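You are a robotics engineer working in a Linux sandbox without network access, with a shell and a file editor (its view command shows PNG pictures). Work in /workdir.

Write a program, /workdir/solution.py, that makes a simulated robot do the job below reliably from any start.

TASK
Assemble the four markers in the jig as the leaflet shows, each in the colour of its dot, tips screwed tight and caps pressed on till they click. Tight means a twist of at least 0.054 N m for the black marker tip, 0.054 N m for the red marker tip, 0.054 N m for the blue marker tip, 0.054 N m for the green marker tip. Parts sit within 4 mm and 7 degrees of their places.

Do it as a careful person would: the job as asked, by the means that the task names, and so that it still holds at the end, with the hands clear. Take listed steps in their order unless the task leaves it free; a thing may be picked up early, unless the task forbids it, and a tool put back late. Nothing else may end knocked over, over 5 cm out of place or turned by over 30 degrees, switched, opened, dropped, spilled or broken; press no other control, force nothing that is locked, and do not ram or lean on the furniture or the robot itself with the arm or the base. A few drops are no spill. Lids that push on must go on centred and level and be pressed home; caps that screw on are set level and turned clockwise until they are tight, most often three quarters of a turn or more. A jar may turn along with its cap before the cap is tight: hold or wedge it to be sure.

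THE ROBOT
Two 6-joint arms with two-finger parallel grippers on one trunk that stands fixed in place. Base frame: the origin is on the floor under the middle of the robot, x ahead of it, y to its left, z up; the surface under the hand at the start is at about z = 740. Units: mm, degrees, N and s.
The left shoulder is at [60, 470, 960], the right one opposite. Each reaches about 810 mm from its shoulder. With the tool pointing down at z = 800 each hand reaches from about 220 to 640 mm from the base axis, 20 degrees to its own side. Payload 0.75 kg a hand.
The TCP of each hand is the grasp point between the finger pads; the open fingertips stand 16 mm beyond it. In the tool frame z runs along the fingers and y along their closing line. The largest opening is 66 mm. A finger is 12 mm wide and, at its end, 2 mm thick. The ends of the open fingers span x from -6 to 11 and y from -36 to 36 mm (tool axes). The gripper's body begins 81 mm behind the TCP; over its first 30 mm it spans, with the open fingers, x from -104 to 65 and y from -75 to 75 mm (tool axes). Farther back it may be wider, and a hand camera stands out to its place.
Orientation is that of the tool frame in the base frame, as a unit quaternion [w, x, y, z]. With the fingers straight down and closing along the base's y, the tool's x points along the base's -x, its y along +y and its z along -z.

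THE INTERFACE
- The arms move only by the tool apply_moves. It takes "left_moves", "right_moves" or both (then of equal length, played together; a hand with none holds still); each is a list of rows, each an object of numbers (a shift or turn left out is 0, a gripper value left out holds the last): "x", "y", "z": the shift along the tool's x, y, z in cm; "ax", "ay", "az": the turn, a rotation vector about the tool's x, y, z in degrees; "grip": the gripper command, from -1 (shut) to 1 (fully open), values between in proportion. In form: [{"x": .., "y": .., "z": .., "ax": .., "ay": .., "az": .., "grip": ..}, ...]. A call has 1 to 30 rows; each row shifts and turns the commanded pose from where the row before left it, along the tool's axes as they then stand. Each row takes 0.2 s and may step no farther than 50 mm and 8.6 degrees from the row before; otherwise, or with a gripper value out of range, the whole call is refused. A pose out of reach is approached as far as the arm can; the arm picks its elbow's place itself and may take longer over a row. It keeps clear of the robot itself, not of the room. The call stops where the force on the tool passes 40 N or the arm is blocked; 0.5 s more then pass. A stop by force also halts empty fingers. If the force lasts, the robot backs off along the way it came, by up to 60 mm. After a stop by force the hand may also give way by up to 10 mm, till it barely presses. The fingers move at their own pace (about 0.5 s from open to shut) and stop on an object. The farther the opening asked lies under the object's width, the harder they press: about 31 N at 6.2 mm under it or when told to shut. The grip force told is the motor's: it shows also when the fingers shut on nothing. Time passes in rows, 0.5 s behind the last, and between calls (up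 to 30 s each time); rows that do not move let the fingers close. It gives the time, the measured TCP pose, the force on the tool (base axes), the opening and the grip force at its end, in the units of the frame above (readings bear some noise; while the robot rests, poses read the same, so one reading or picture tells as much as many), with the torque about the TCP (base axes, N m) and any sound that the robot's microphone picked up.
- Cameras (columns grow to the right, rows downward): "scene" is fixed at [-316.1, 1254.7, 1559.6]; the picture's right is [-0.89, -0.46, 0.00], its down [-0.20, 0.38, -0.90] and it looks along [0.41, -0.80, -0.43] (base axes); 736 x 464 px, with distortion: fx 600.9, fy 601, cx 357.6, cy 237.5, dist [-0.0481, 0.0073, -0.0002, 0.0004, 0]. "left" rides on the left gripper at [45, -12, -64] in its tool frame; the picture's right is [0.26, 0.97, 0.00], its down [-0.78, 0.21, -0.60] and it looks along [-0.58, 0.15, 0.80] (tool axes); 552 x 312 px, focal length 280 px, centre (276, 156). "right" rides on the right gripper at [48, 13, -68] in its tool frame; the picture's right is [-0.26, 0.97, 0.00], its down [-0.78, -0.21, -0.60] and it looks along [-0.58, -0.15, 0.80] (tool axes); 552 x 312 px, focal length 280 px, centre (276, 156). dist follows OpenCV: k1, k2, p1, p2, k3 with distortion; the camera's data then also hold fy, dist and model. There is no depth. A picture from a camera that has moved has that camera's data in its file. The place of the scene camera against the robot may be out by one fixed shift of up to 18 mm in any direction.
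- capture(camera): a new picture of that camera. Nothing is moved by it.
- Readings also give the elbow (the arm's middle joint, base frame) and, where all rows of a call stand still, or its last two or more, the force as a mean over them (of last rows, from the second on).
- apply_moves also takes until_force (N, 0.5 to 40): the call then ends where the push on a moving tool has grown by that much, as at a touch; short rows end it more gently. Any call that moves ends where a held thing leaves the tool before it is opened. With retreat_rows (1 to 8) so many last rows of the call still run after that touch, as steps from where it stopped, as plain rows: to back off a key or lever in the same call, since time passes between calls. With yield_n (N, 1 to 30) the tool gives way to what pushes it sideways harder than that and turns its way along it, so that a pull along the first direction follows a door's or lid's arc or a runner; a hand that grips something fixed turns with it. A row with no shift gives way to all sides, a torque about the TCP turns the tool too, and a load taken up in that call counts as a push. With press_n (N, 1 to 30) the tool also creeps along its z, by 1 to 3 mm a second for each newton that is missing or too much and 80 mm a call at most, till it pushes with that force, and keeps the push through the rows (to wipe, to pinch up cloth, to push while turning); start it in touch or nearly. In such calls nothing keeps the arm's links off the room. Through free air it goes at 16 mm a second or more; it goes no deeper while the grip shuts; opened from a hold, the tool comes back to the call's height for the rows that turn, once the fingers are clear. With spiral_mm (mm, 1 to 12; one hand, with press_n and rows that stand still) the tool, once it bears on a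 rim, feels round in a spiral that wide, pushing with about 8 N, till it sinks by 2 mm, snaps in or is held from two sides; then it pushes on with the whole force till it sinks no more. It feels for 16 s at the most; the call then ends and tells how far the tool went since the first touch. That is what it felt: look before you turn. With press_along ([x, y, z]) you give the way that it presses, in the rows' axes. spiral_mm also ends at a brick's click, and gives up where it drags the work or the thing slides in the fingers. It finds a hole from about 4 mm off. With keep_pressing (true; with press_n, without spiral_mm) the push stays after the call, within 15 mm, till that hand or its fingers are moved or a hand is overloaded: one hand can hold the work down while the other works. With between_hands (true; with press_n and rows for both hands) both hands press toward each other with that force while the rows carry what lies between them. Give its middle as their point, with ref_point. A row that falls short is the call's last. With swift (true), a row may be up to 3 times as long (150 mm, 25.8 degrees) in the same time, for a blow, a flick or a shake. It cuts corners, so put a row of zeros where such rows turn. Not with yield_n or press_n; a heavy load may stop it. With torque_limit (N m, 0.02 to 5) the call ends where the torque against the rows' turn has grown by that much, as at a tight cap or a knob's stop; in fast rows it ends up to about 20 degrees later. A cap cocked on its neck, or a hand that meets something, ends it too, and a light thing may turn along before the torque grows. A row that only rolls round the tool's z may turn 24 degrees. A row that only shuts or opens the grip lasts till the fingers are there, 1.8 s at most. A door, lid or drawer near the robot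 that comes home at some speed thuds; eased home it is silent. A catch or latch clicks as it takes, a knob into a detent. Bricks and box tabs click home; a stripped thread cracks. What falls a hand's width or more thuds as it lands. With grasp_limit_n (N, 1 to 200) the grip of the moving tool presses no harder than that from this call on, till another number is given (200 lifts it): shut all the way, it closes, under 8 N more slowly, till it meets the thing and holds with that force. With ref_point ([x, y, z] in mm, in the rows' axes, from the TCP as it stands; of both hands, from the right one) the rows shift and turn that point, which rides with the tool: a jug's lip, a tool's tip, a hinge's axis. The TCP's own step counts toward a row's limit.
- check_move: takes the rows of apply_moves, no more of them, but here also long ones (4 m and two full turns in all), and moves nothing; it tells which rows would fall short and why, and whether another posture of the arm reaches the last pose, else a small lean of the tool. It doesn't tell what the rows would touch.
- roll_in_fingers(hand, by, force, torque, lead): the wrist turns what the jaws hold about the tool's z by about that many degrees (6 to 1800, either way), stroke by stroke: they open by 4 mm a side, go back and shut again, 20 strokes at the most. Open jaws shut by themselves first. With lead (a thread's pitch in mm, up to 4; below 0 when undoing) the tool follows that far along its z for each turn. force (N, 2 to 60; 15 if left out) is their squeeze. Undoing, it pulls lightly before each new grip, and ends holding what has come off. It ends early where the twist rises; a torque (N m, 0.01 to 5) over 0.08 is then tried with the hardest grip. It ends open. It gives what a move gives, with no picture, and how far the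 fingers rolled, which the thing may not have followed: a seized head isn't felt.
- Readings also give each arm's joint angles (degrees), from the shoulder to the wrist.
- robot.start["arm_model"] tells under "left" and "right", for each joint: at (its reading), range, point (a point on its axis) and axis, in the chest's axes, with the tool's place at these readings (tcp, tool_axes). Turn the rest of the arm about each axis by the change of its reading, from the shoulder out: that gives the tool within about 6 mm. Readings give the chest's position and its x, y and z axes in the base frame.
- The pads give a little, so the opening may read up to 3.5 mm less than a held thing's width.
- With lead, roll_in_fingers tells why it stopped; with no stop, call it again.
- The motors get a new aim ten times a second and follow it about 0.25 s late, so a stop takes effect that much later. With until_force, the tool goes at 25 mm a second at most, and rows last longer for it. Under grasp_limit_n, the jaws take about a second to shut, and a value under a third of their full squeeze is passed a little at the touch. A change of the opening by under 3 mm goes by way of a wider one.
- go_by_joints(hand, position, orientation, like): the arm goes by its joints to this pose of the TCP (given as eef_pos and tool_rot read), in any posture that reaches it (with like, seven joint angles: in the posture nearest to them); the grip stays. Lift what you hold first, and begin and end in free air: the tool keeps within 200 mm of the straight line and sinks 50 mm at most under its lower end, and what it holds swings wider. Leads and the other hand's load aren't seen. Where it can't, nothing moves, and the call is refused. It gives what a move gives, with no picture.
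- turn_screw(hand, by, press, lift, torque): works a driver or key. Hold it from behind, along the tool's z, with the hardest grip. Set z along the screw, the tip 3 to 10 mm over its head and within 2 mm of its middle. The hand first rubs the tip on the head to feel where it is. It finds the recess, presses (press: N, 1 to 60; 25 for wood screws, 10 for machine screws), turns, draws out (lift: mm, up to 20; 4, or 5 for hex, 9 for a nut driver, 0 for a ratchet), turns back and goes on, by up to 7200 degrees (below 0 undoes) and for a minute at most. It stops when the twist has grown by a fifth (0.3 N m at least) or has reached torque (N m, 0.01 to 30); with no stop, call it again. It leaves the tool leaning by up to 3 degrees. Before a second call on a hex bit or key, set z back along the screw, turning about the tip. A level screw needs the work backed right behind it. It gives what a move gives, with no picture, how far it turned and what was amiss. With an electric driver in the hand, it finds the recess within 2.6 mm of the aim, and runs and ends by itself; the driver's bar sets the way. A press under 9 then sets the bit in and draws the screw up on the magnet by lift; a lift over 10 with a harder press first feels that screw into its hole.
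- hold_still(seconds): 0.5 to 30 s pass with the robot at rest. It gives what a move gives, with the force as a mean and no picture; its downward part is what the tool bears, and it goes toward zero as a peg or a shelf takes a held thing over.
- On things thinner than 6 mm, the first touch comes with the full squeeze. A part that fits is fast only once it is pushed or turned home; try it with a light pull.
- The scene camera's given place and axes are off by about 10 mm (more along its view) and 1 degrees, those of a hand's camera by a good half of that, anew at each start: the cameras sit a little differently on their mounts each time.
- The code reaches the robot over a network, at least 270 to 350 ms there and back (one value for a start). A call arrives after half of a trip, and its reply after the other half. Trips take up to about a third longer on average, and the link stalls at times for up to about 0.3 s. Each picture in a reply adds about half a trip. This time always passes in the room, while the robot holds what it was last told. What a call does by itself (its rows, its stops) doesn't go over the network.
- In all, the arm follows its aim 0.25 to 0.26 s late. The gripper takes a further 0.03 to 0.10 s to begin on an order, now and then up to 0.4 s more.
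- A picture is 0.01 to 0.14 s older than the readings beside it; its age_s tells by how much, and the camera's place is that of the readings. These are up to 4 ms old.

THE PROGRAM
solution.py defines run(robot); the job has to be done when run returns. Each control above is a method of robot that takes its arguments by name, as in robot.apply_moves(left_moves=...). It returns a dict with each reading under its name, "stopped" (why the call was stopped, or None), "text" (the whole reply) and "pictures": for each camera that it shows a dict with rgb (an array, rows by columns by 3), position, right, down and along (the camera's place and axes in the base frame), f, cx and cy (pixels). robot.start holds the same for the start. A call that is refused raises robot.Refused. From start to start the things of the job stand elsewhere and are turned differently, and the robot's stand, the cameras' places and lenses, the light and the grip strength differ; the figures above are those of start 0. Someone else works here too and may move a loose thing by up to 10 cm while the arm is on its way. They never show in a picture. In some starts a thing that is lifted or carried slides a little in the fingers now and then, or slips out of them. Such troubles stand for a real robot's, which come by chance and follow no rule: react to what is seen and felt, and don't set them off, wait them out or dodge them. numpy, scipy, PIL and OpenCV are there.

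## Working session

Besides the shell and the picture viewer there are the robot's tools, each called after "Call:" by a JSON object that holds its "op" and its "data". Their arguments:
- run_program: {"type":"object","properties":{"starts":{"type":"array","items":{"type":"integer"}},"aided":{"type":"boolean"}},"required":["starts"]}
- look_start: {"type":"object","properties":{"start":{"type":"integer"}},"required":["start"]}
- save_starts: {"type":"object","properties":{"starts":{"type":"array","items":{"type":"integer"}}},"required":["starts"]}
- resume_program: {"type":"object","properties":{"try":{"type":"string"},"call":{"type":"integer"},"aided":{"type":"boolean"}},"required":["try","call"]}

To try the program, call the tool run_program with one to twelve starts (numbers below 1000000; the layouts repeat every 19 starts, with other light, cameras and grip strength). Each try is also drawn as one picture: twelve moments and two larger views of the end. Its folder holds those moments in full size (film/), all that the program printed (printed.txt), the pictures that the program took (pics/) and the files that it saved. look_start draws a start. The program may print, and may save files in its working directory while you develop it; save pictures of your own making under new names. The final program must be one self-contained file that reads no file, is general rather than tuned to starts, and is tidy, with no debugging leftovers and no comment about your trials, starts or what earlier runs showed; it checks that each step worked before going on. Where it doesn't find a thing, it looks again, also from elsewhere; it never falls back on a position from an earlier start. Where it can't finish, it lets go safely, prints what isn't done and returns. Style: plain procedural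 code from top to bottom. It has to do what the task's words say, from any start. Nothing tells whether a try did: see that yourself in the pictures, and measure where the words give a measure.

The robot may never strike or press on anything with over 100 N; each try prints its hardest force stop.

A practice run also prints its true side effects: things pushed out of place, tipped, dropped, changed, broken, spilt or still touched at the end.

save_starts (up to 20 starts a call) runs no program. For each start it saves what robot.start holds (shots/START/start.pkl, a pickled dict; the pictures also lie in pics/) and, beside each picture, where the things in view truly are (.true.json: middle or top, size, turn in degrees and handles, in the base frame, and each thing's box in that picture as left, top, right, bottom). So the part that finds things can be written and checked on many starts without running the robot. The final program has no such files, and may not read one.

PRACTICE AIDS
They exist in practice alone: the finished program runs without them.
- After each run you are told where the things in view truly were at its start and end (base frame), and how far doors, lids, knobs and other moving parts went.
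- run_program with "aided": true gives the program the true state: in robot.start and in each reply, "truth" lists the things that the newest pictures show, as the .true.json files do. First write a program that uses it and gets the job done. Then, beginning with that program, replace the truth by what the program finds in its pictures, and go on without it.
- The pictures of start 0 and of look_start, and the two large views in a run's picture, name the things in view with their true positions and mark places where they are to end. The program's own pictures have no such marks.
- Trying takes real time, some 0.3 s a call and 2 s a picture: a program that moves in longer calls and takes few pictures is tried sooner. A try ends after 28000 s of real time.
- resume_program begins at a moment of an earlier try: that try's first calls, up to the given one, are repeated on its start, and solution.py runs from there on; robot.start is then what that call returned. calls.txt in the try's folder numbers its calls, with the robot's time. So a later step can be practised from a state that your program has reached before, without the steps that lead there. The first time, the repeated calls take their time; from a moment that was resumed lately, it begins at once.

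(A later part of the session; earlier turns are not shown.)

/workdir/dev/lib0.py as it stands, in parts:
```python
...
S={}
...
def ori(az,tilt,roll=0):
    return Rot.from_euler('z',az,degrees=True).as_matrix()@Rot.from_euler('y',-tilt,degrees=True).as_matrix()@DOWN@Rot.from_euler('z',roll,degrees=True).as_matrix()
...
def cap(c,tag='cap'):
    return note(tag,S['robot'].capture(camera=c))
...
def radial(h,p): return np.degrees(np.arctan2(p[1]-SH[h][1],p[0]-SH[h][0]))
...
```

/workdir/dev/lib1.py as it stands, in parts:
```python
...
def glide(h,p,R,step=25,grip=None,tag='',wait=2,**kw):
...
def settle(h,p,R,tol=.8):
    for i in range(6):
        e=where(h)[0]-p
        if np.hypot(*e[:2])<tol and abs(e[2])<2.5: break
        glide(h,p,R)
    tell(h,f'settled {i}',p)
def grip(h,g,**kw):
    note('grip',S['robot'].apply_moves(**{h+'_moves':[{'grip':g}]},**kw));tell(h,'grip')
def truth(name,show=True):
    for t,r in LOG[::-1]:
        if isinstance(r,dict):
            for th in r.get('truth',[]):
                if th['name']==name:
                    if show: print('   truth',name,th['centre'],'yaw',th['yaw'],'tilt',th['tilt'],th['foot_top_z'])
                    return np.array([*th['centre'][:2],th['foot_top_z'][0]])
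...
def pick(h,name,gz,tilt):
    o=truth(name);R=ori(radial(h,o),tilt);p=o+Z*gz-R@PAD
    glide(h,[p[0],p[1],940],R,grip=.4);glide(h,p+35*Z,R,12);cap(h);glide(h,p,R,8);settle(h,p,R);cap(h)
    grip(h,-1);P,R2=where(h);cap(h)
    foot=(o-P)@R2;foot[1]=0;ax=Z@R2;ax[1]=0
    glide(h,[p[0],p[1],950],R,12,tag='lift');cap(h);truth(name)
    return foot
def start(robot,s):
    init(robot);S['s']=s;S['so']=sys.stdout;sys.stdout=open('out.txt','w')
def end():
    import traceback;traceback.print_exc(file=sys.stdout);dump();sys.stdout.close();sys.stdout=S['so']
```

View /workdir/dev/m.png

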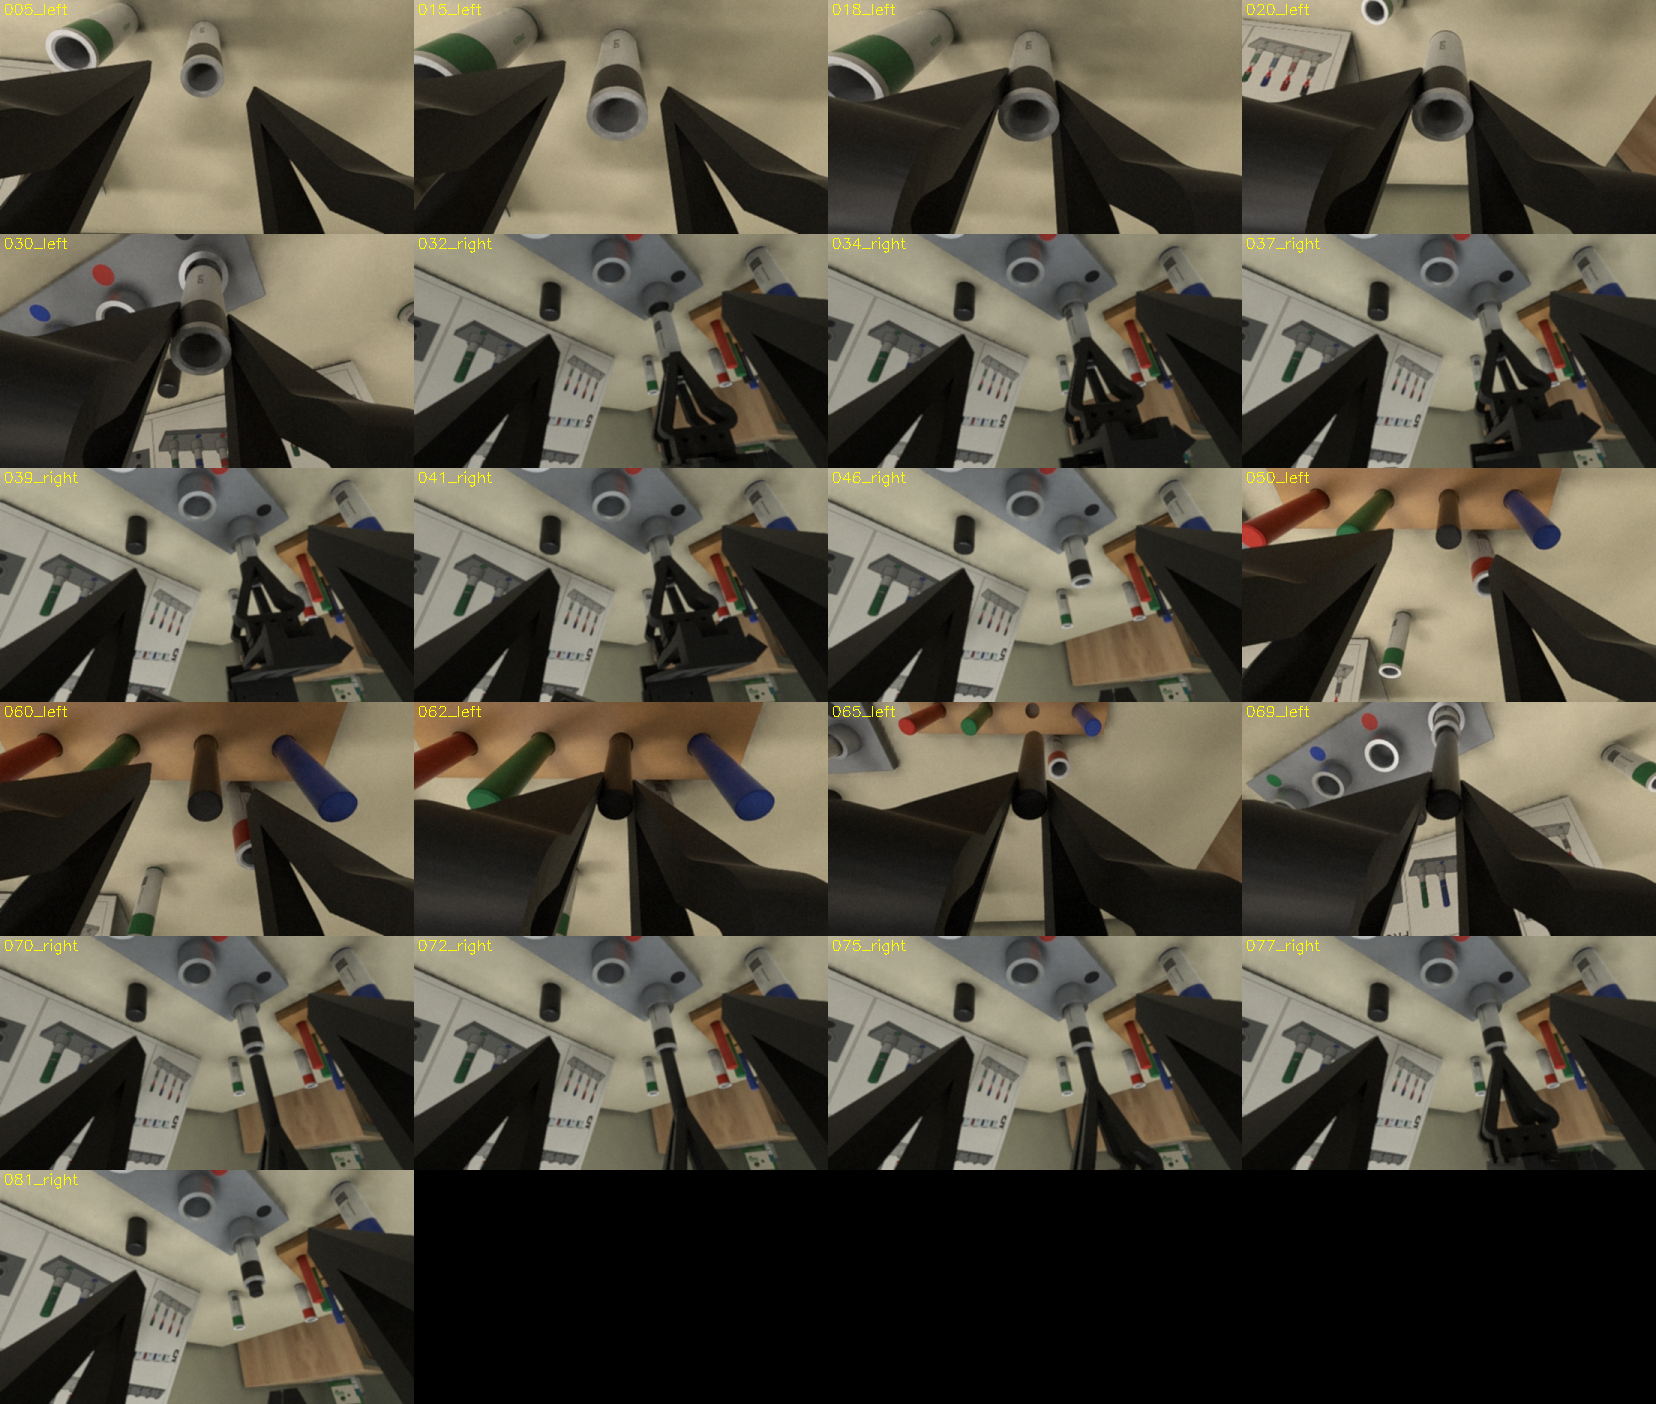

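```bash
cd /workdir; ls; ls dev runs; cat dev/lib0.py; cat dev/lib1.py
```

```text
dev
pics
runs
shots
solution.py
start0
dev:
all.pkl
an1.py
an2.py
an3.py
an4.py
an5.py
an6.py
an7.py
an8.py
an9.py
cal.py
fing.pkl
layouts.py
lib0.py
lib1.py
m.png
m2.png
mont.py
shape.pkl
vis0.py

runs:
002_start3
003_start3
004_start3
004_start4
005_start15
005_start3
005_start7
006_start3
007_start3
008_start3
import numpy as np, pickle, time
from scipy.spatial.transform import Rotation as Rot
LOG=[]
S={}
def q2R(q): return Rot.from_quat([q[1],q[2],q[3],q[0]]).as_matrix()
def R2q(R):
    q=Rot.from_matrix(R).as_quat(); return [float(q[3]),float(q[0]),float(q[1]),float(q[2])]
def pose(r,h): return np.array(r[h+'_eef_pos'],float),q2R(r[h+'_tool_rot'])
def note(tag,r):
    LOG.append((tag,r))
    if 'left_eef_pos' in r: S['r']=r
    return r
def dump():
    pickle.dump(LOG,open('log.pkl','wb'))
def init(robot):
    S['robot']=robot; note('start',robot.start)
    S['cmd']={h:pose(robot.start,h) for h in ('left','right')}
DOWN=np.diag([-1.,1,-1])
def ori(az,tilt,roll=0):
    return Rot.from_euler('z',az,degrees=True).as_matrix()@Rot.from_euler('y',-tilt,degrees=True).as_matrix()@DOWN@Rot.from_euler('z',roll,degrees=True).as_matrix()
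def rows_to(p0,R0,p1,R1,step=30,ang=7,grip=None):
    rv=Rot.from_matrix(R0.T@R1).as_rotvec(degrees=True)
    n=int(max(1,np.ceil(np.linalg.norm(p1-p0)/step),np.ceil(np.linalg.norm(rv)/ang)))
    rows=[];R=R0
    for i in range(n):
        d=R.T@(p1-p0)/n/10
        row=dict(x=d[0],y=d[1],z=d[2],ax=rv[0]/n,ay=rv[1]/n,az=rv[2]/n)
        row={k:float(v) for k,v in row.items()}
        if grip is not None: row['grip']=grip
        rows.append(row)
        R=R@Rot.from_rotvec(rv/n,degrees=True).as_matrix()
    return rows
def show(h,tag=''):
    r=S['r'];p,R=pose(r,h);pc,Rc=S['cmd'][h]
    print(tag,h,'t',r['clock'],'p',p,'err',np.round(p-pc,1),np.round(Rot.from_matrix(R@Rc.T).as_rotvec(degrees=True),2),'F',r[h+'_ft_force'],'M',r[h+'_moment'],'w',r[h+'_grip_width'],r[h+'_grip_force'],'q',r[h+'_joint angles'],r['stopped'],list(r.get('pictures',{})))
def move(h,p,R,step=30,ang=7,grip=None,still=0,**kw):
    p=np.array(p,float)
    rows=rows_to(*S['cmd'][h],p,R,step,ang,grip)+[{}]*still
    for i in range(0,len(rows),30):
        r=note('move',S['robot'].apply_moves(**{h+'_moves':rows[i:i+30]},**kw))
    S['cmd'][h]=(p,R)
    show(h)
    return r
def cap(c,tag='cap'):
    return note(tag,S['robot'].capture(camera=c))
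SH={'left':np.array([60,470,960.]),'right':np.array([60,-470,960.])}
L1,L2,L3=305.9,300.,199.8
def Rz(a): return Rot.from_euler('z',a,degrees=True).as_matrix()
def Ry(a): return Rot.from_euler('y',a,degrees=True).as_matrix()
def fk(h,q):
    A=Rz(q[0])@Ry(q[1]);B=A@Ry(q[2]);R=B@Rz(q[3])@Ry(q[4])@Rz(q[5])
    return SH[h]+L1*A[:,2]+L2*B[:,2]+L3*R[:,2],R
def ik(h,p,R):
    w=p-L3*R[:,2]-SH[h];d=np.linalg.norm(w)
    c=(d*d-L1*L1-L2*L2)/(2*L1*L2)
    if abs(c)>1: return None
    b=np.arccos(c);a=np.arctan2(np.hypot(w[0],w[1]),w[2])-np.arctan2(L2*np.sin(b),L1+L2*c)
    y,a,b=np.degrees([np.arctan2(w[1],w[0]),a,b])
    e=Rot.from_matrix((Rz(y)@Ry(a+b)).T@R).as_euler('ZYZ',degrees=True)
    return np.array([y,a,b,*e])
def radial(h,p): return np.degrees(np.arctan2(p[1]-SH[h][1],p[0]-SH[h][0]))
def play(h,poses,grip=None,**kw):
    rows=[];p0,R0=S['cmd'][h]
    for p,R in poses:
        rows+=rows_to(p0,R0,p,R,40,8,grip);p0,R0=p,R
    for i in range(0,len(rows),30):
        r=note('move',S['robot'].apply_moves(**{h+'_moves':rows[i:i+30]},**kw))
    S['cmd'][h]=(p0,R0)
    LOG.append(('cmd',(h,p0,R0)))
    return r
def qerr(h,tag=''):
    p,R=pose(S['r'],h);pc,Rc=S['cmd'][h]
    print(tag,'dq',np.round(ik(h,p,R)-ik(h,pc,Rc),2),'dp',np.round(p-pc,1),'F',S['r'][h+'_ft_force'],S['r']['stopped'],S['r']['clock'])
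def dith(h,p,R,A,n,last=0.0):
    q=ik(h,p,R)
    return [(p,R)]+[fk(h,q+np.array(A)*(-1)**k*(1-(1-last)*k/n)) for k in range(n)]+[(p,R)]
def jac(h,q):
    p,R=fk(h,q);J=np.zeros((6,6))
    for j in range(6):
        d=np.zeros(6);d[j]=1e-3
        p2,R2=fk(h,q+d)
        J[:3,j]=(p2-p)/np.radians(1e-3)/1000;J[3:,j]=Rot.from_matrix(R2@R.T).as_rotvec()/np.radians(1e-3)
    return J
import sys
np.set_printoptions(suppress=True,linewidth=200,precision=1)
BAND=np.array([.18,1.15,.35,.33,.3,.3]);MID=np.array([0,.6,-.2,0,.15,0])
def qm(h):
    j=np.array(S['r'][h+'_joint angles'])[[0,1,3,4,5,6]]+[0,11.22,-11.22,0,0,0]
    return j*([-1,1,1,-1,1,-1] if h=='left' else 1)
def cal(h): return np.array(CAL[(S['s'],h)])
def where(h):
    p,R=fk(h,qm(h)+cal(h)[6:12]);return p+cal(h)[12:]+pose(S['r'],h)[0]-fk(h,qm(h))[0],R
def qof(h,p,R): return ik(h,p-cal(h)[12:],R)-cal(h)[6:12]
def tell(h,tag,p=None):
    r=S['r'];P,R=where(h)
    extra={k:v for k,v in r.items() if k not in S['robot'].start and 'joints allow' not in k}
    print(tag,h,r['clock'],'p',P,'err',None if p is None else (P-p),'F',r[h+'_ft_force'],'M',r[h+'_moment'],'w',r[h+'_grip_width'],r[h+'_grip_force'],r['stopped'] or '',extra or '')
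def resync(h): S['cmd'][h]=pose(S['r'],h)
def glide(h,p,R,step=25,grip=None,tag='',wait=2,**kw):
    p=np.array(p,float);p0,R0=where(h);rv=Rot.from_matrix(R@R0.T).as_rotvec()
    n=int(max(np.linalg.norm(p-p0)/step,np.degrees(np.linalg.norm(rv))/6))+1
    q=qm(h);P=[]
    for i in range(1,n+1):
        q1=qof(h,p0+(p-p0)*i/n,Rot.from_rotvec(rv*i/n).as_matrix()@R0)
        lead=BAND*np.clip((q1-q)*min(n,4)/.15,-1,1);q=q1;P.append(fk(h,q-MID+lead))
    r=play(h,P+[P[-1]]*wait+[fk(h,q-MID)],grip=grip,**kw)
    if r['stopped']: resync(h)
    if tag or r['stopped']: tell(h,tag,p)
    return r
def settle(h,p,R,tol=.8):
    for i in range(6):
        e=where(h)[0]-p
        if np.hypot(*e[:2])<tol and abs(e[2])<2.5: break
        glide(h,p,R)
    tell(h,f'settled {i}',p)
def grip(h,g,**kw):
    note('grip',S['robot'].apply_moves(**{h+'_moves':[{'grip':g}]},**kw));tell(h,'grip')
def truth(name,show=True):
    for t,r in LOG[::-1]:
        if isinstance(r,dict):
            for th in r.get('truth',[]):
                if th['name']==name:
                    if show: print('   truth',name,th['centre'],'yaw',th['yaw'],'tilt',th['tilt'],th['foot_top_z'])
                    return np.array([*th['centre'][:2],th['foot_top_z'][0]])
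Z=np.array([0,0,1.]);PAD=np.array([2.5,0,8.])
def pick(h,name,gz,tilt):
    o=truth(name);R=ori(radial(h,o),tilt);p=o+Z*gz-R@PAD
    glide(h,[p[0],p[1],940],R,grip=.4);glide(h,p+35*Z,R,12);cap(h);glide(h,p,R,8);settle(h,p,R);cap(h)
    grip(h,-1);P,R2=where(h);cap(h)
    foot=(o-P)@R2;foot[1]=0;ax=Z@R2;ax[1]=0
    glide(h,[p[0],p[1],950],R,12,tag='lift');cap(h);truth(name)
    return foot
def start(robot,s):
    init(robot);S['s']=s;S['so']=sys.stdout;sys.stdout=open('out.txt','w')
def end():
    import traceback;traceback.print_exc(file=sys.stdout);dump();sys.stdout.close();sys.stdout=S['so']
```

```bash
cd /workdir; cat dev/cal.py; sed -n '/^def put/,$p' runs/008_start3/solution.py; cat runs/008_start3/calls.txt | tail -20
```

```text
CAL={(3, 'left'): [-1.47, 3.11, -1.28, -0.13, 0.05, 0.03, -0.55, 0.16, -0.04, 1.55, 1.49, -0.16, 3.97, -1.44, 1.9], (3, 'right'): [-2.75, -7.5, 13.23, -0.22, -0.63, 0.35, 0.95, 0.29, -0.1, -2.72, 0.55, 3.73, 2.44, 1.14, 1.19], (7, 'left'): [-7.44, -6.42, -0.12, -1.1, 0.42, 0.7, -3.02, 0.85, 0.05, 8.88, -0.46, -4.34, 1.54, -5.68, 0.02], (7, 'right'): [2.7, -0.89, -2.19, 0.36, 0.1, -0.05, 0.29, -0.02, -0.54, -0.28, -0.62, -0.79, -4.73, -1.18, -0.93], (15, 'left'): [-4.05, 2.77, -5.48, 0.46, 0.7, 0.48, -0.04, 0.33, -0.01, 0.16, 0.25, 1.92, 1.98, 0.36, 1.42], (15, 'right'): [-1.58, -0.89, 0.39, -0.16, -0.18, 0.64, -0.07, -0.45, 0.6, 0.61, -0.76, -3.88, 0.15, -0.18, 1.93]}
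def put(h,name,foot,xy,zrim,depth,tilt):
    R=ori(radial(h,xy),tilt);p=np.array([*xy,zrim])-R@foot
    glide(h,[p[0],p[1],950],R);glide(h,p+8*Z,R,10);settle(h,p+8*Z,R);cap(h);cap('right');truth(name)
    for d in depth:
        glide(h,p-d*Z,R,4,tag=f'down {d}');cap('right');truth(name)
    grip(h,.2);glide(h,[p[0],p[1],950],R,10);cap('right');truth(name);truth('marker jig')
def run(robot):
    start(robot,3)
    try:
        glide('right',[400,0,900],ori(60,25))
        f=pick('left','black band barrel',64,0);put('left','black band barrel',f,(450,122.5),782,[7,18,28,34],0)
        f=pick('left','black ink core',78,0);put('left','black ink core',f,(450,122.5),truth('black band barrel')[2]+78,[7,30,60],0)
    finally:
        end()
45 80.1 s apply_moves
46 81.7 s apply_moves
47 82.0 s capture
48 83.4 s apply_moves
49 83.8 s capture
50 87.5 s apply_moves
51 87.8 s capture
52 91.4 s apply_moves
53 93.4 s apply_moves
54 93.8 s capture
55 94.3 s capture
56 96.7 s apply_moves
57 97.0 s capture
58 100.0 s apply_moves
59 100.3 s capture
60 103.5 s apply_moves
61 103.8 s capture
62 105.3 s apply_moves
63 108.7 s apply_moves
64 109.1 s capture
```

```bash
cd /workdir; cat dev/vis0.py
```

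```text
import sys;sys.path.insert(0,'/workdir/dev')
from lib0 import *
import cv2,json
np.set_printoptions(suppress=True,linewidth=200,precision=2)
NONE,INK,WHITE,BORE,GREY,RIM,PLATE,BEVEL=range(8)
SHAPE={
'barrel':[[0,0,INK],[0,10.5,INK],[3,11,WHITE],[57,11,INK],[75,11,WHITE],[78,11,WHITE],[78,7.8,BORE],[3,7.5,BORE],[3,0,0]],
'core':[[0,0,INK],[0,7,INK],[86,7,INK],[86,0,0]],
'tip':[[0,0,BORE],[0,10.5,INK],[18,10.5,INK],[18,8.5,WHITE],[28,8.5,WHITE],[42,4,WHITE],[42,2.5,INK],[51,2,INK],[52,0,0]],
'cap':[[0,0,BORE],[0,11.5,INK],[41,11,INK],[41,0,0]],
'socket':[[12,17,GREY],[42,16.5,RIM],[42,12.5,BORE],[12,11.5,BORE],[12,0,0]],
'dot':[[12.2,8,INK],[12.2,0,0]]}
COL=['black','red','blue','green']
JIG=dict(pitch=75.,sy=10.,dy=-25.,top=12.,hx=150.,hy=45.)
Z=np.array([0,0,1.])
def cam_of(p): return dict(p=np.array(p['position'],float),R=Rot.from_matrix(np.array([p['right'],p['down'],p['along']]).T).as_matrix(),f=p['f'],c=np.array([p['cx'],p['cy']])-0.5,rgb=p['rgb'])
def proj(cam,X):
    Y=(X-cam['p'])@cam['R'];return Y[...,:2]/np.maximum(Y[...,2:],1)*cam['f']+cam['c']
def rays(cam,uv):
    d=np.c_[(uv-cam['c'])/cam['f'],np.ones(len(uv))]@cam['R'].T
    return d/np.linalg.norm(d,axis=1)[:,None]
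def jig_bodies(o,R):
    B=[dict(kind='plate',o=o,R=R,col=None)]
    for i,c in enumerate(COL):
        B.append(dict(kind='socket',o=o+R@[(i-1.5)*JIG['pitch'],JIG['sy'],0],R=R,col=c))
        B.append(dict(kind='dot',o=o+R@[(i-1.5)*JIG['pitch'],JIG['dy'],0],R=R,col=c))
    return B
def trace(cam,bodies,uv):
    D=rays(cam,uv);best=np.full(len(D),np.inf);lab=np.zeros(len(D),int);who=np.full(len(D),-1)
    for k,b in enumerate(bodies):
        e=(cam['p']-b['o'])@b['R'];d=D@b['R']
        def take(t,ok,m):
            ok=ok&(t>0)&(t<best);best[ok]=t[ok];lab[ok]=m;who[ok]=k
        if b['kind']=='plate':
            t=(JIG['top']-e[2])/d[:,2];P=e+t[:,None]*d
            take(t,(abs(P[:,0])<JIG['hx'])&(abs(P[:,1])<JIG['hy']),PLATE);continue
        s=SHAPE[b['kind']];A=d[:,0]**2+d[:,1]**2;Bq=d[:,:2]@e[:2];C=e[:2]@e[:2]
        for (z0,r0,m),(z1,r1,_) in zip(s,s[1:]):
            if abs(z0-z1)<1e-6:
                t=(z0-e[2])/d[:,2];rr=A*t*t+2*Bq*t+C
                take(t,(rr>=min(r0,r1)**2)&(rr<=max(r0,r1)**2),m)
            else:
                g=(r1-r0)/(z1-z0);re=r0+g*(e[2]-z0)
                a=A-(g*d[:,2])**2;bb=Bq-re*g*d[:,2];disc=bb*bb-a*(C-re*re);sq=np.sqrt(np.maximum(disc,0))
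                for t in ((-bb-sq)/a,(-bb+sq)/a):
                    z=e[2]+t*d[:,2];take(t,(disc>0)&(z>=min(z0,z1))&(z<=max(z0,z1)),m)
    return lab,who
def outline(cam,b):
    """points, tangents, meta(vertex a, vertex b, weight of b)"""
    e=(cam['p']-b['o'])@b['R'];P=[];T=[];M=[]
    if b['kind']=='plate':
        c=np.array([[1,1,0],[-1,1,0],[-1,-1,0],[1,-1,0],[1,1,0]])*[JIG['hx'],JIG['hy'],0]+[0,0,JIG['top']]
        for a,bb in zip(c,c[1:]):
            n=int(np.linalg.norm(bb-a)/8);w=(np.arange(n)+.5)/n
            P.append(a+w[:,None]*(bb-a));T.append(np.tile((bb-a)/np.linalg.norm(bb-a),(n,1)));M.append(np.zeros((n,3)))
    else:
        s=SHAPE[b['kind']]
        for i,(z,r,_) in enumerate(s):
            if r>0:
                n=int(r*3)+4;a=np.arange(n)*2*np.pi/n
                P.append(np.c_[r*np.cos(a),r*np.sin(a),np.full(n,z)]);T.append(np.c_[-np.sin(a),np.cos(a),0*a]);M.append(np.tile([i,i,0],(n,1)))
        for i,((z0,r0,m),(z1,r1,_)) in enumerate(zip(s,s[1:])):
            if z1>z0+1:
                c=(r0+(r1-r0)/(z1-z0)*(e[2]-z0))/np.hypot(*e[:2])
                if abs(c)<1:
                    for a in np.arctan2(e[1],e[0])+np.array([-1,1])*np.arccos(c):
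                        n=int((z1-z0)/2)+1;w=(np.arange(n)+.5)/n
                        p0=np.array([r0*np.cos(a),r0*np.sin(a),z0]);p1=np.array([r1*np.cos(a),r1*np.sin(a),z1])
                        P.append(p0+w[:,None]*(p1-p0));T.append(np.tile((p1-p0)/np.linalg.norm(p1-p0),(n,1)));M.append(np.c_[np.full(n,i),np.full(n,i+1),w])
    return np.vstack(P)@b['R'].T+b['o'],np.vstack(T)@b['R'].T,np.vstack(M)
def visible_edges(cam,bodies):
    O=[outline(cam,b) for b in bodies]
    X,T,M=[np.vstack([o[i] for o in O]) for i in range(3)];own=np.concatenate([np.full(len(o[0]),k) for k,o in enumerate(O)])
    uv=proj(cam,X);t=proj(cam,X+.1*T)-uv;n=t[:,::-1]*[1,-1]/(np.linalg.norm(t,axis=1)[:,None]+1e-9)
    H,W=cam['rgb'].shape[:2]
    ok=(uv>4).all(1)&(uv<[W-5,H-5]).all(1)
    if 'mask' in cam: ok[ok]=~cam['mask'][uv[ok,1].astype(int),uv[ok,0].astype(int)]
    X,M,own,uv,n=X[ok],M[ok],own[ok],uv[ok],n[ok]
    lab,who=trace(cam,bodies,np.vstack([uv+s*n for s in (-2,-.2,.2,2)]))
    lab=lab.reshape(4,-1);who=who.reshape(4,-1)
    ok=(lab[0]==lab[1])&(lab[2]==lab[3])&(lab[1]!=lab[2])&((who[1]==own)|(who[2]==own))&(lab[1]!=BEVEL)&(lab[2]!=BEVEL)
    return dict(X=X[ok],M=M[ok],own=own[ok],uv=uv[ok],n=n[ok],la=lab[1][ok],lb=lab[2][ok],wa=who[1][ok],wb=who[2][ok])
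def truth_bodies(L):
    T={}
    for t,r in L:
        if isinstance(r,dict):
            for th in r.get('truth',[]): T[th['name']]=th
    B=[]
    for n,t in T.items():
        o=np.array([*t['centre'][:2],t['foot_top_z'][0]])
        if n=='marker jig': B+=jig_bodies(o,Rz(t['yaw']))
        else: B.append(dict(kind=n.split()[-1],col=n.split()[0],o=o,R=np.eye(3)))
    return B
def draw(cam,uv,k=2,good=None):
    im=cv2.resize(cam['rgb'][...,::-1].astype(np.uint8),None,fx=k,fy=k,interpolation=cv2.INTER_CUBIC)
    for i,p in enumerate(uv): cv2.circle(im,tuple(np.round(((p+.5)*k-.5)*16).astype(int)),12,(0,255,255) if good is None or good[i] else (255,0,255),-1,cv2.LINE_AA,4)
    return im
def sheet(ims,cols,f='/workdir/dev/m.png'):
    ims=list(ims)
    while len(ims)%cols: ims.append(np.zeros_like(ims[0]))
    cv2.imwrite(f,np.vstack([np.hstack(ims[i:i+cols]) for i in range(0,len(ims),cols)]))
def views(L):
    last=None
    for t,r in L:
        if isinstance(r,dict):
            if 'left_eef_pos' in r: last=r
            for h,p in r.get('pictures',{}).items():
                if h!='scene': yield t,h,cam_of(p),last
def prepare(cam):
    im=cv2.GaussianBlur(cam['rgb'].astype(np.float32),(0,0),0.7)
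    cam['im']=im;cam['lin']=cv2.GaussianBlur(((cam['rgb'].astype(np.float32)/255+.055)/1.055)**2.4,(0,0),0.7)
    lum=im.mean(2);lg=np.log(im+8)
    r=lg[...,0]-lg[...,1];b=lg[...,2]-lg[...,1]
    ref=np.percentile(lum,85)
    cam['ref']=ref
    cl=lambda x:np.clip(x,0,1).astype(np.float32)
    cam['like']=dict(red=cl((r+0.5*b-0.2)/0.5),green=cl((np.minimum(-r-0.1,-b+0.1))/0.35),blue=cl((b-0.1)/0.4),black=cl((0.5-im.max(2)/ref)/0.3))
def sample(im,uv): 
    uv=uv.astype(np.float32)
    return cv2.remap(im,uv[...,0],uv[...,1],cv2.INTER_LINEAR,borderMode=cv2.BORDER_REPLICATE)
def find_edges(cam,bodies,E,reach):
    t=np.arange(-reach-2,reach+2.01,0.5)
    uv=E['uv'][:,None]+t[None,:,None]*E['n'][:,None]
    I=sample(cam['im'],uv)/cam['ref']
    g0=np.linalg.norm(I[:,6:-2]-I[:,2:-6],axis=2);Il=sample(cam['lin'],uv);g=np.linalg.norm(Il[:,6:-2]-Il[:,2:-6],axis=2)
    lum=I.mean(2);dl=lum[:,8:]-lum[:,:-8]
    gate=np.ones_like(g)
    bright={WHITE:2,RIM:2,BORE:0,GREY:1,PLATE:1}
    for a in bright:
        for b in bright:
            if bright[a]!=bright[b]:
                m=(E['la']==a)&(E['lb']==b);gate[m]=np.sign(bright[b]-bright[a])*dl[m]>0
    cols=np.array([b['col'] for b in bodies]+[None])
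    for c in COL:
        s=((E['lb']==INK)&(cols[E['wb']]==c))*1.-((E['la']==INK)&(cols[E['wa']]==c))
        m=s!=0
        if m.any():
            k=sample(cam['like'][c],uv[m]);gate[m]=np.clip(s[m,None]*(k[:,8:]-k[:,:-8])/0.3,0,1)
    peak=np.zeros_like(g);peak[:,1:-1]=(g[:,1:-1]>=g[:,:-2])&(g[:,1:-1]>g[:,2:])
    tt=t[4:-4];sc=np.minimum(g0,0.25)/0.25*gate*peak
    i=np.clip(np.argmax(sc*np.exp(-.5*(tt/reach)**2),1),1,len(tt)-2);k=np.arange(len(i))
    a,b,c=g[k,i-1],g[k,i],g[k,i+1]
    off=tt[i]+0.5*np.clip(0.5*(a-c)/(a-2*b+c-1e-9),-1,1)
    w=sc[k,i];w[w<0.2]=0
    return off,w
def dproj(cam,X,n):
    Y=(X-cam['p'])@cam['R']
    return (np.c_[n,-(n*Y[:,:2]).sum(1)/Y[:,2]]*cam['f']/Y[:,2:])@cam['R'].T
def fit_cam(cam,bodies,sched=(12,10,8,6,5,4,3,3,2,2)):
    for reach in sched:
        E=visible_edges(cam,bodies)
        if len(E['X'])<20: return None
        off,w=find_edges(cam,bodies,E,reach)
        G=dproj(cam,E['X'],E['n']);J=-np.c_[G,np.cross(E['X']-cam['p'],G)]
        x=np.zeros(6)
        for it in range(5):
            res=off-J@x;W=w/(1+(res/(reach/4))**2)
            H=J.T@(W[:,None]*J)
            x=np.linalg.solve(H+np.diag([.1]*3+[3000]*3)*reach**2/8,J.T@(W*off))
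        cam['p']=cam['p']+x[:3];cam['R']=Rot.from_rotvec(x[3:]).as_matrix()@cam['R']
    E.update(off=off,w=w,res=off-J@x,J=J,G=G,W=W,H=H)
    return E
```

```bash
cd /workdir; cat > dev/lastcmd.py <<'E'
import sys,pickle,numpy as np
L=pickle.load(open(f'/workdir/runs/{sys.argv[1]}/log.pkl','rb'))
C={}
for t,r in L:
    if t=='cmd': C[r[0]]=(np.round(r[1],4).tolist(),np.round(r[2],7).tolist())
print('CMD0=',C)
E
python3 dev/lastcmd.py 008_start3
python3 - <<'E'
import pickle
L=pickle.load(open('/workdir/runs/008_start3/log.pkl','rb'))
for th in L[0][1]['truth']: print(th['name'],th['centre'],th['foot_top_z'])
print(L[0][1]['truth'][0])
E
cat > dev/put.py <<'E'
def other(h): return 'left' if h=='right' else 'right'
def put(h,name,foot,xy,zrim,depth,tilt,release=True):
    R=ori(radial(h,xy),tilt);p=np.array([*xy,zrim])-R@foot
    glide(h,[p[0],p[1],950],R);glide(h,p+8*Z,R,10);settle(h,p+8*Z,R);cap(h);truth(name)
    for d in depth:
        glide(h,p-d*Z,R,4,tag=f'down {d}');cap(h);truth(name)
    if release: grip(h,.2);glide(h,[p[0],p[1],950],R,10);cap(h);truth(name)
def recmd():
    for h,(p,R) in CMD0.items(): S['cmd'][h]=(np.array(p),np.array(R))
E
(cat dev/lib0.py dev/cal.py dev/lib1.py dev/put.py; python3 dev/lastcmd.py 008_start3; cat <<'E'
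def run(robot):
    start(robot,3);recmd()
    try:
        cap('scene')
        glide('right',[400,-200,950],ori(40,0))
        f=pick('right','black marker tip',12,0);put('right','black marker tip',f,(330,0),740,[2],0)
        glide('right',[380,-250,950],ori(40,0))
        f=pick('left','black marker tip',12,0)
        glide('left',[450,122,960],ori(-40,0))
        glide('right',[400,0,930],ori(60,35))
        put('left','black marker tip',f,(450,122.5),846,[6,12,18,24],0,False)
        cap('right');truth('black band barrel');truth('black ink core')
    finally:
        end()
E
) > solution.py
```

```text
CMD0= {'right': ([401.2342, -1.3589, 907.4967], [[-0.4320594, -0.8783519, 0.204506], [-0.7824343, 0.4778507, 0.3993186], [-0.4484655, 0.0125168, -0.8937125]]), 'left': ([452.2109, 117.9867, 953.9685], [[-0.7523905, 0.6586328, 0.010552], [0.6576406, 0.7519798, -0.045113], [-0.0376478, -0.0270031, -0.9989262]])}
marker jig [450.0, 10.0, 761.0] [740.0, 782.0]
black band barrel [591.0, 342.0, 779.0] [740.0, 818.0]
black ink core [433.0, 349.0, 789.0] [746.0, 832.0]
red band barrel [476.0, 374.0, 779.0] [740.0, 818.0]
red ink core [427.0, 245.0, 789.0] [746.0, 832.0]
blue band barrel [348.0, 178.0, 779.0] [740.0, 818.0]
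blue ink core [436.0, 401.0, 789.0] [746.0, 832.0]
green band barrel [581.0, 281.0, 779.0] [740.0, 818.0]
green ink core [430.0, 297.0, 789.0] [746.0, 832.0]
black marker tip [551.0, -379.0, 766.0] [740.0, 792.0]
black marker cap [536.0, 37.0, 760.0] [740.0, 781.0]
red marker tip [283.0, -275.0, 766.0] [740.0, 792.0]
red marker cap [509.0, -425.0, 760.0] [740.0, 781.0]
blue marker tip [300.0, -326.0, 766.0] [740.0, 792.0]
blue marker cap [286.0, -216.0, 760.0] [740.0, 781.0]
green marker tip [350.0, -170.0, 766.0] [740.0, 792.0]
{'name': 'marker jig', 'centre': [450.0, 10.0, 761.0], 'size': [300.0, 90.0, 42.0], 'yaw': -90.0, 'tilt': 0, 'foot_top_z': [740.0, 782.0]}
```

Call:
{"op": "resume_program", "data": {"try": "008_start3", "call": 63, "aided": true}}

```text
start 3: the program ran to its end; ended at 225 s after 62 calls; force stops 11, the hardest at 62 N; side effects: none; picture: runs/009_start3/film.png
truly, at the start (base frame, mm): marker jig middle [450.0, 10.0, 761.0], turned -90.0 degrees; black band barrel middle [591.0, 342.0, 779.0], turned 47.0 degrees; black ink core middle [433.0, 349.0, 789.0], turned -94.0 degrees; red band barrel middle [476.0, 374.0, 779.0], turned -110.0 degrees; red ink core middle [427.0, 245.0, 789.0], turned -94.0 degrees; blue band barrel middle [348.0, 178.0, 779.0], turned 29.0 degrees; blue ink core middle [436.0, 401.0, 789.0], turned -94.0 degrees; green band barrel middle [581.0, 281.0, 779.0], turned -43.0 degrees; green ink core middle [430.0, 297.0, 789.0], turned -94.0 degrees; black marker tip middle [551.0, -379.0, 766.0], turned 30.0 degrees; black marker cap middle [536.0, 37.0, 760.0], turned 141.0 degrees; red marker tip middle [283.0, -275.0, 766.0], turned 48.0 degrees; red marker cap middle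 [509.0, -425.0, 760.0], turned -19.0 degrees; blue marker tip middle [300.0, -326.0, 766.0], turned 117.0 degrees; blue marker cap middle [286.0, -216.0, 760.0], turned -20.0 degrees; green marker tip middle [350.0, -170.0, 766.0], turned 40.0 degrees
truly, at the end (base frame, mm): marker jig middle [457.0, 2.0, 761.0], turned -91.0 degrees; black band barrel middle [458.0, 114.0, 795.0], turned 28.0 degrees; black ink core middle [458.0, 114.0, 803.0], turned -112.0 degrees; red band barrel middle [476.0, 374.0, 779.0], turned -110.0 degrees; red ink core middle [426.0, 245.0, 789.0], turned -93.0 degrees; blue band barrel middle [348.0, 178.0, 779.0], turned 29.0 degrees; blue ink core middle [435.0, 401.0, 789.0], turned -93.0 degrees; green band barrel middle [581.0, 281.0, 779.0], turned -43.0 degrees; green ink core middle [429.0, 297.0, 789.0], turned -93.0 degrees; black marker tip middle [404.0, 71.0, 749.0], turned 172.0 degrees; black marker cap middle [536.0, 37.0, 760.0], turned 141.0 degrees; red marker tip middle [283.0, -275.0, 766.0], turned 48.0 degrees; red marker cap middle [509.0, -425.0, 760.0], turned -19.0 degrees; blue marker tip middle [300.0, -326.0, 766.0], turned 117.0 degrees; blue marker cap middle [286.0, -216.0, 760.0], turned -20.0 degrees; green marker tip middle [350.0, -170.0, 766.0], turned 40.0 degrees
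```

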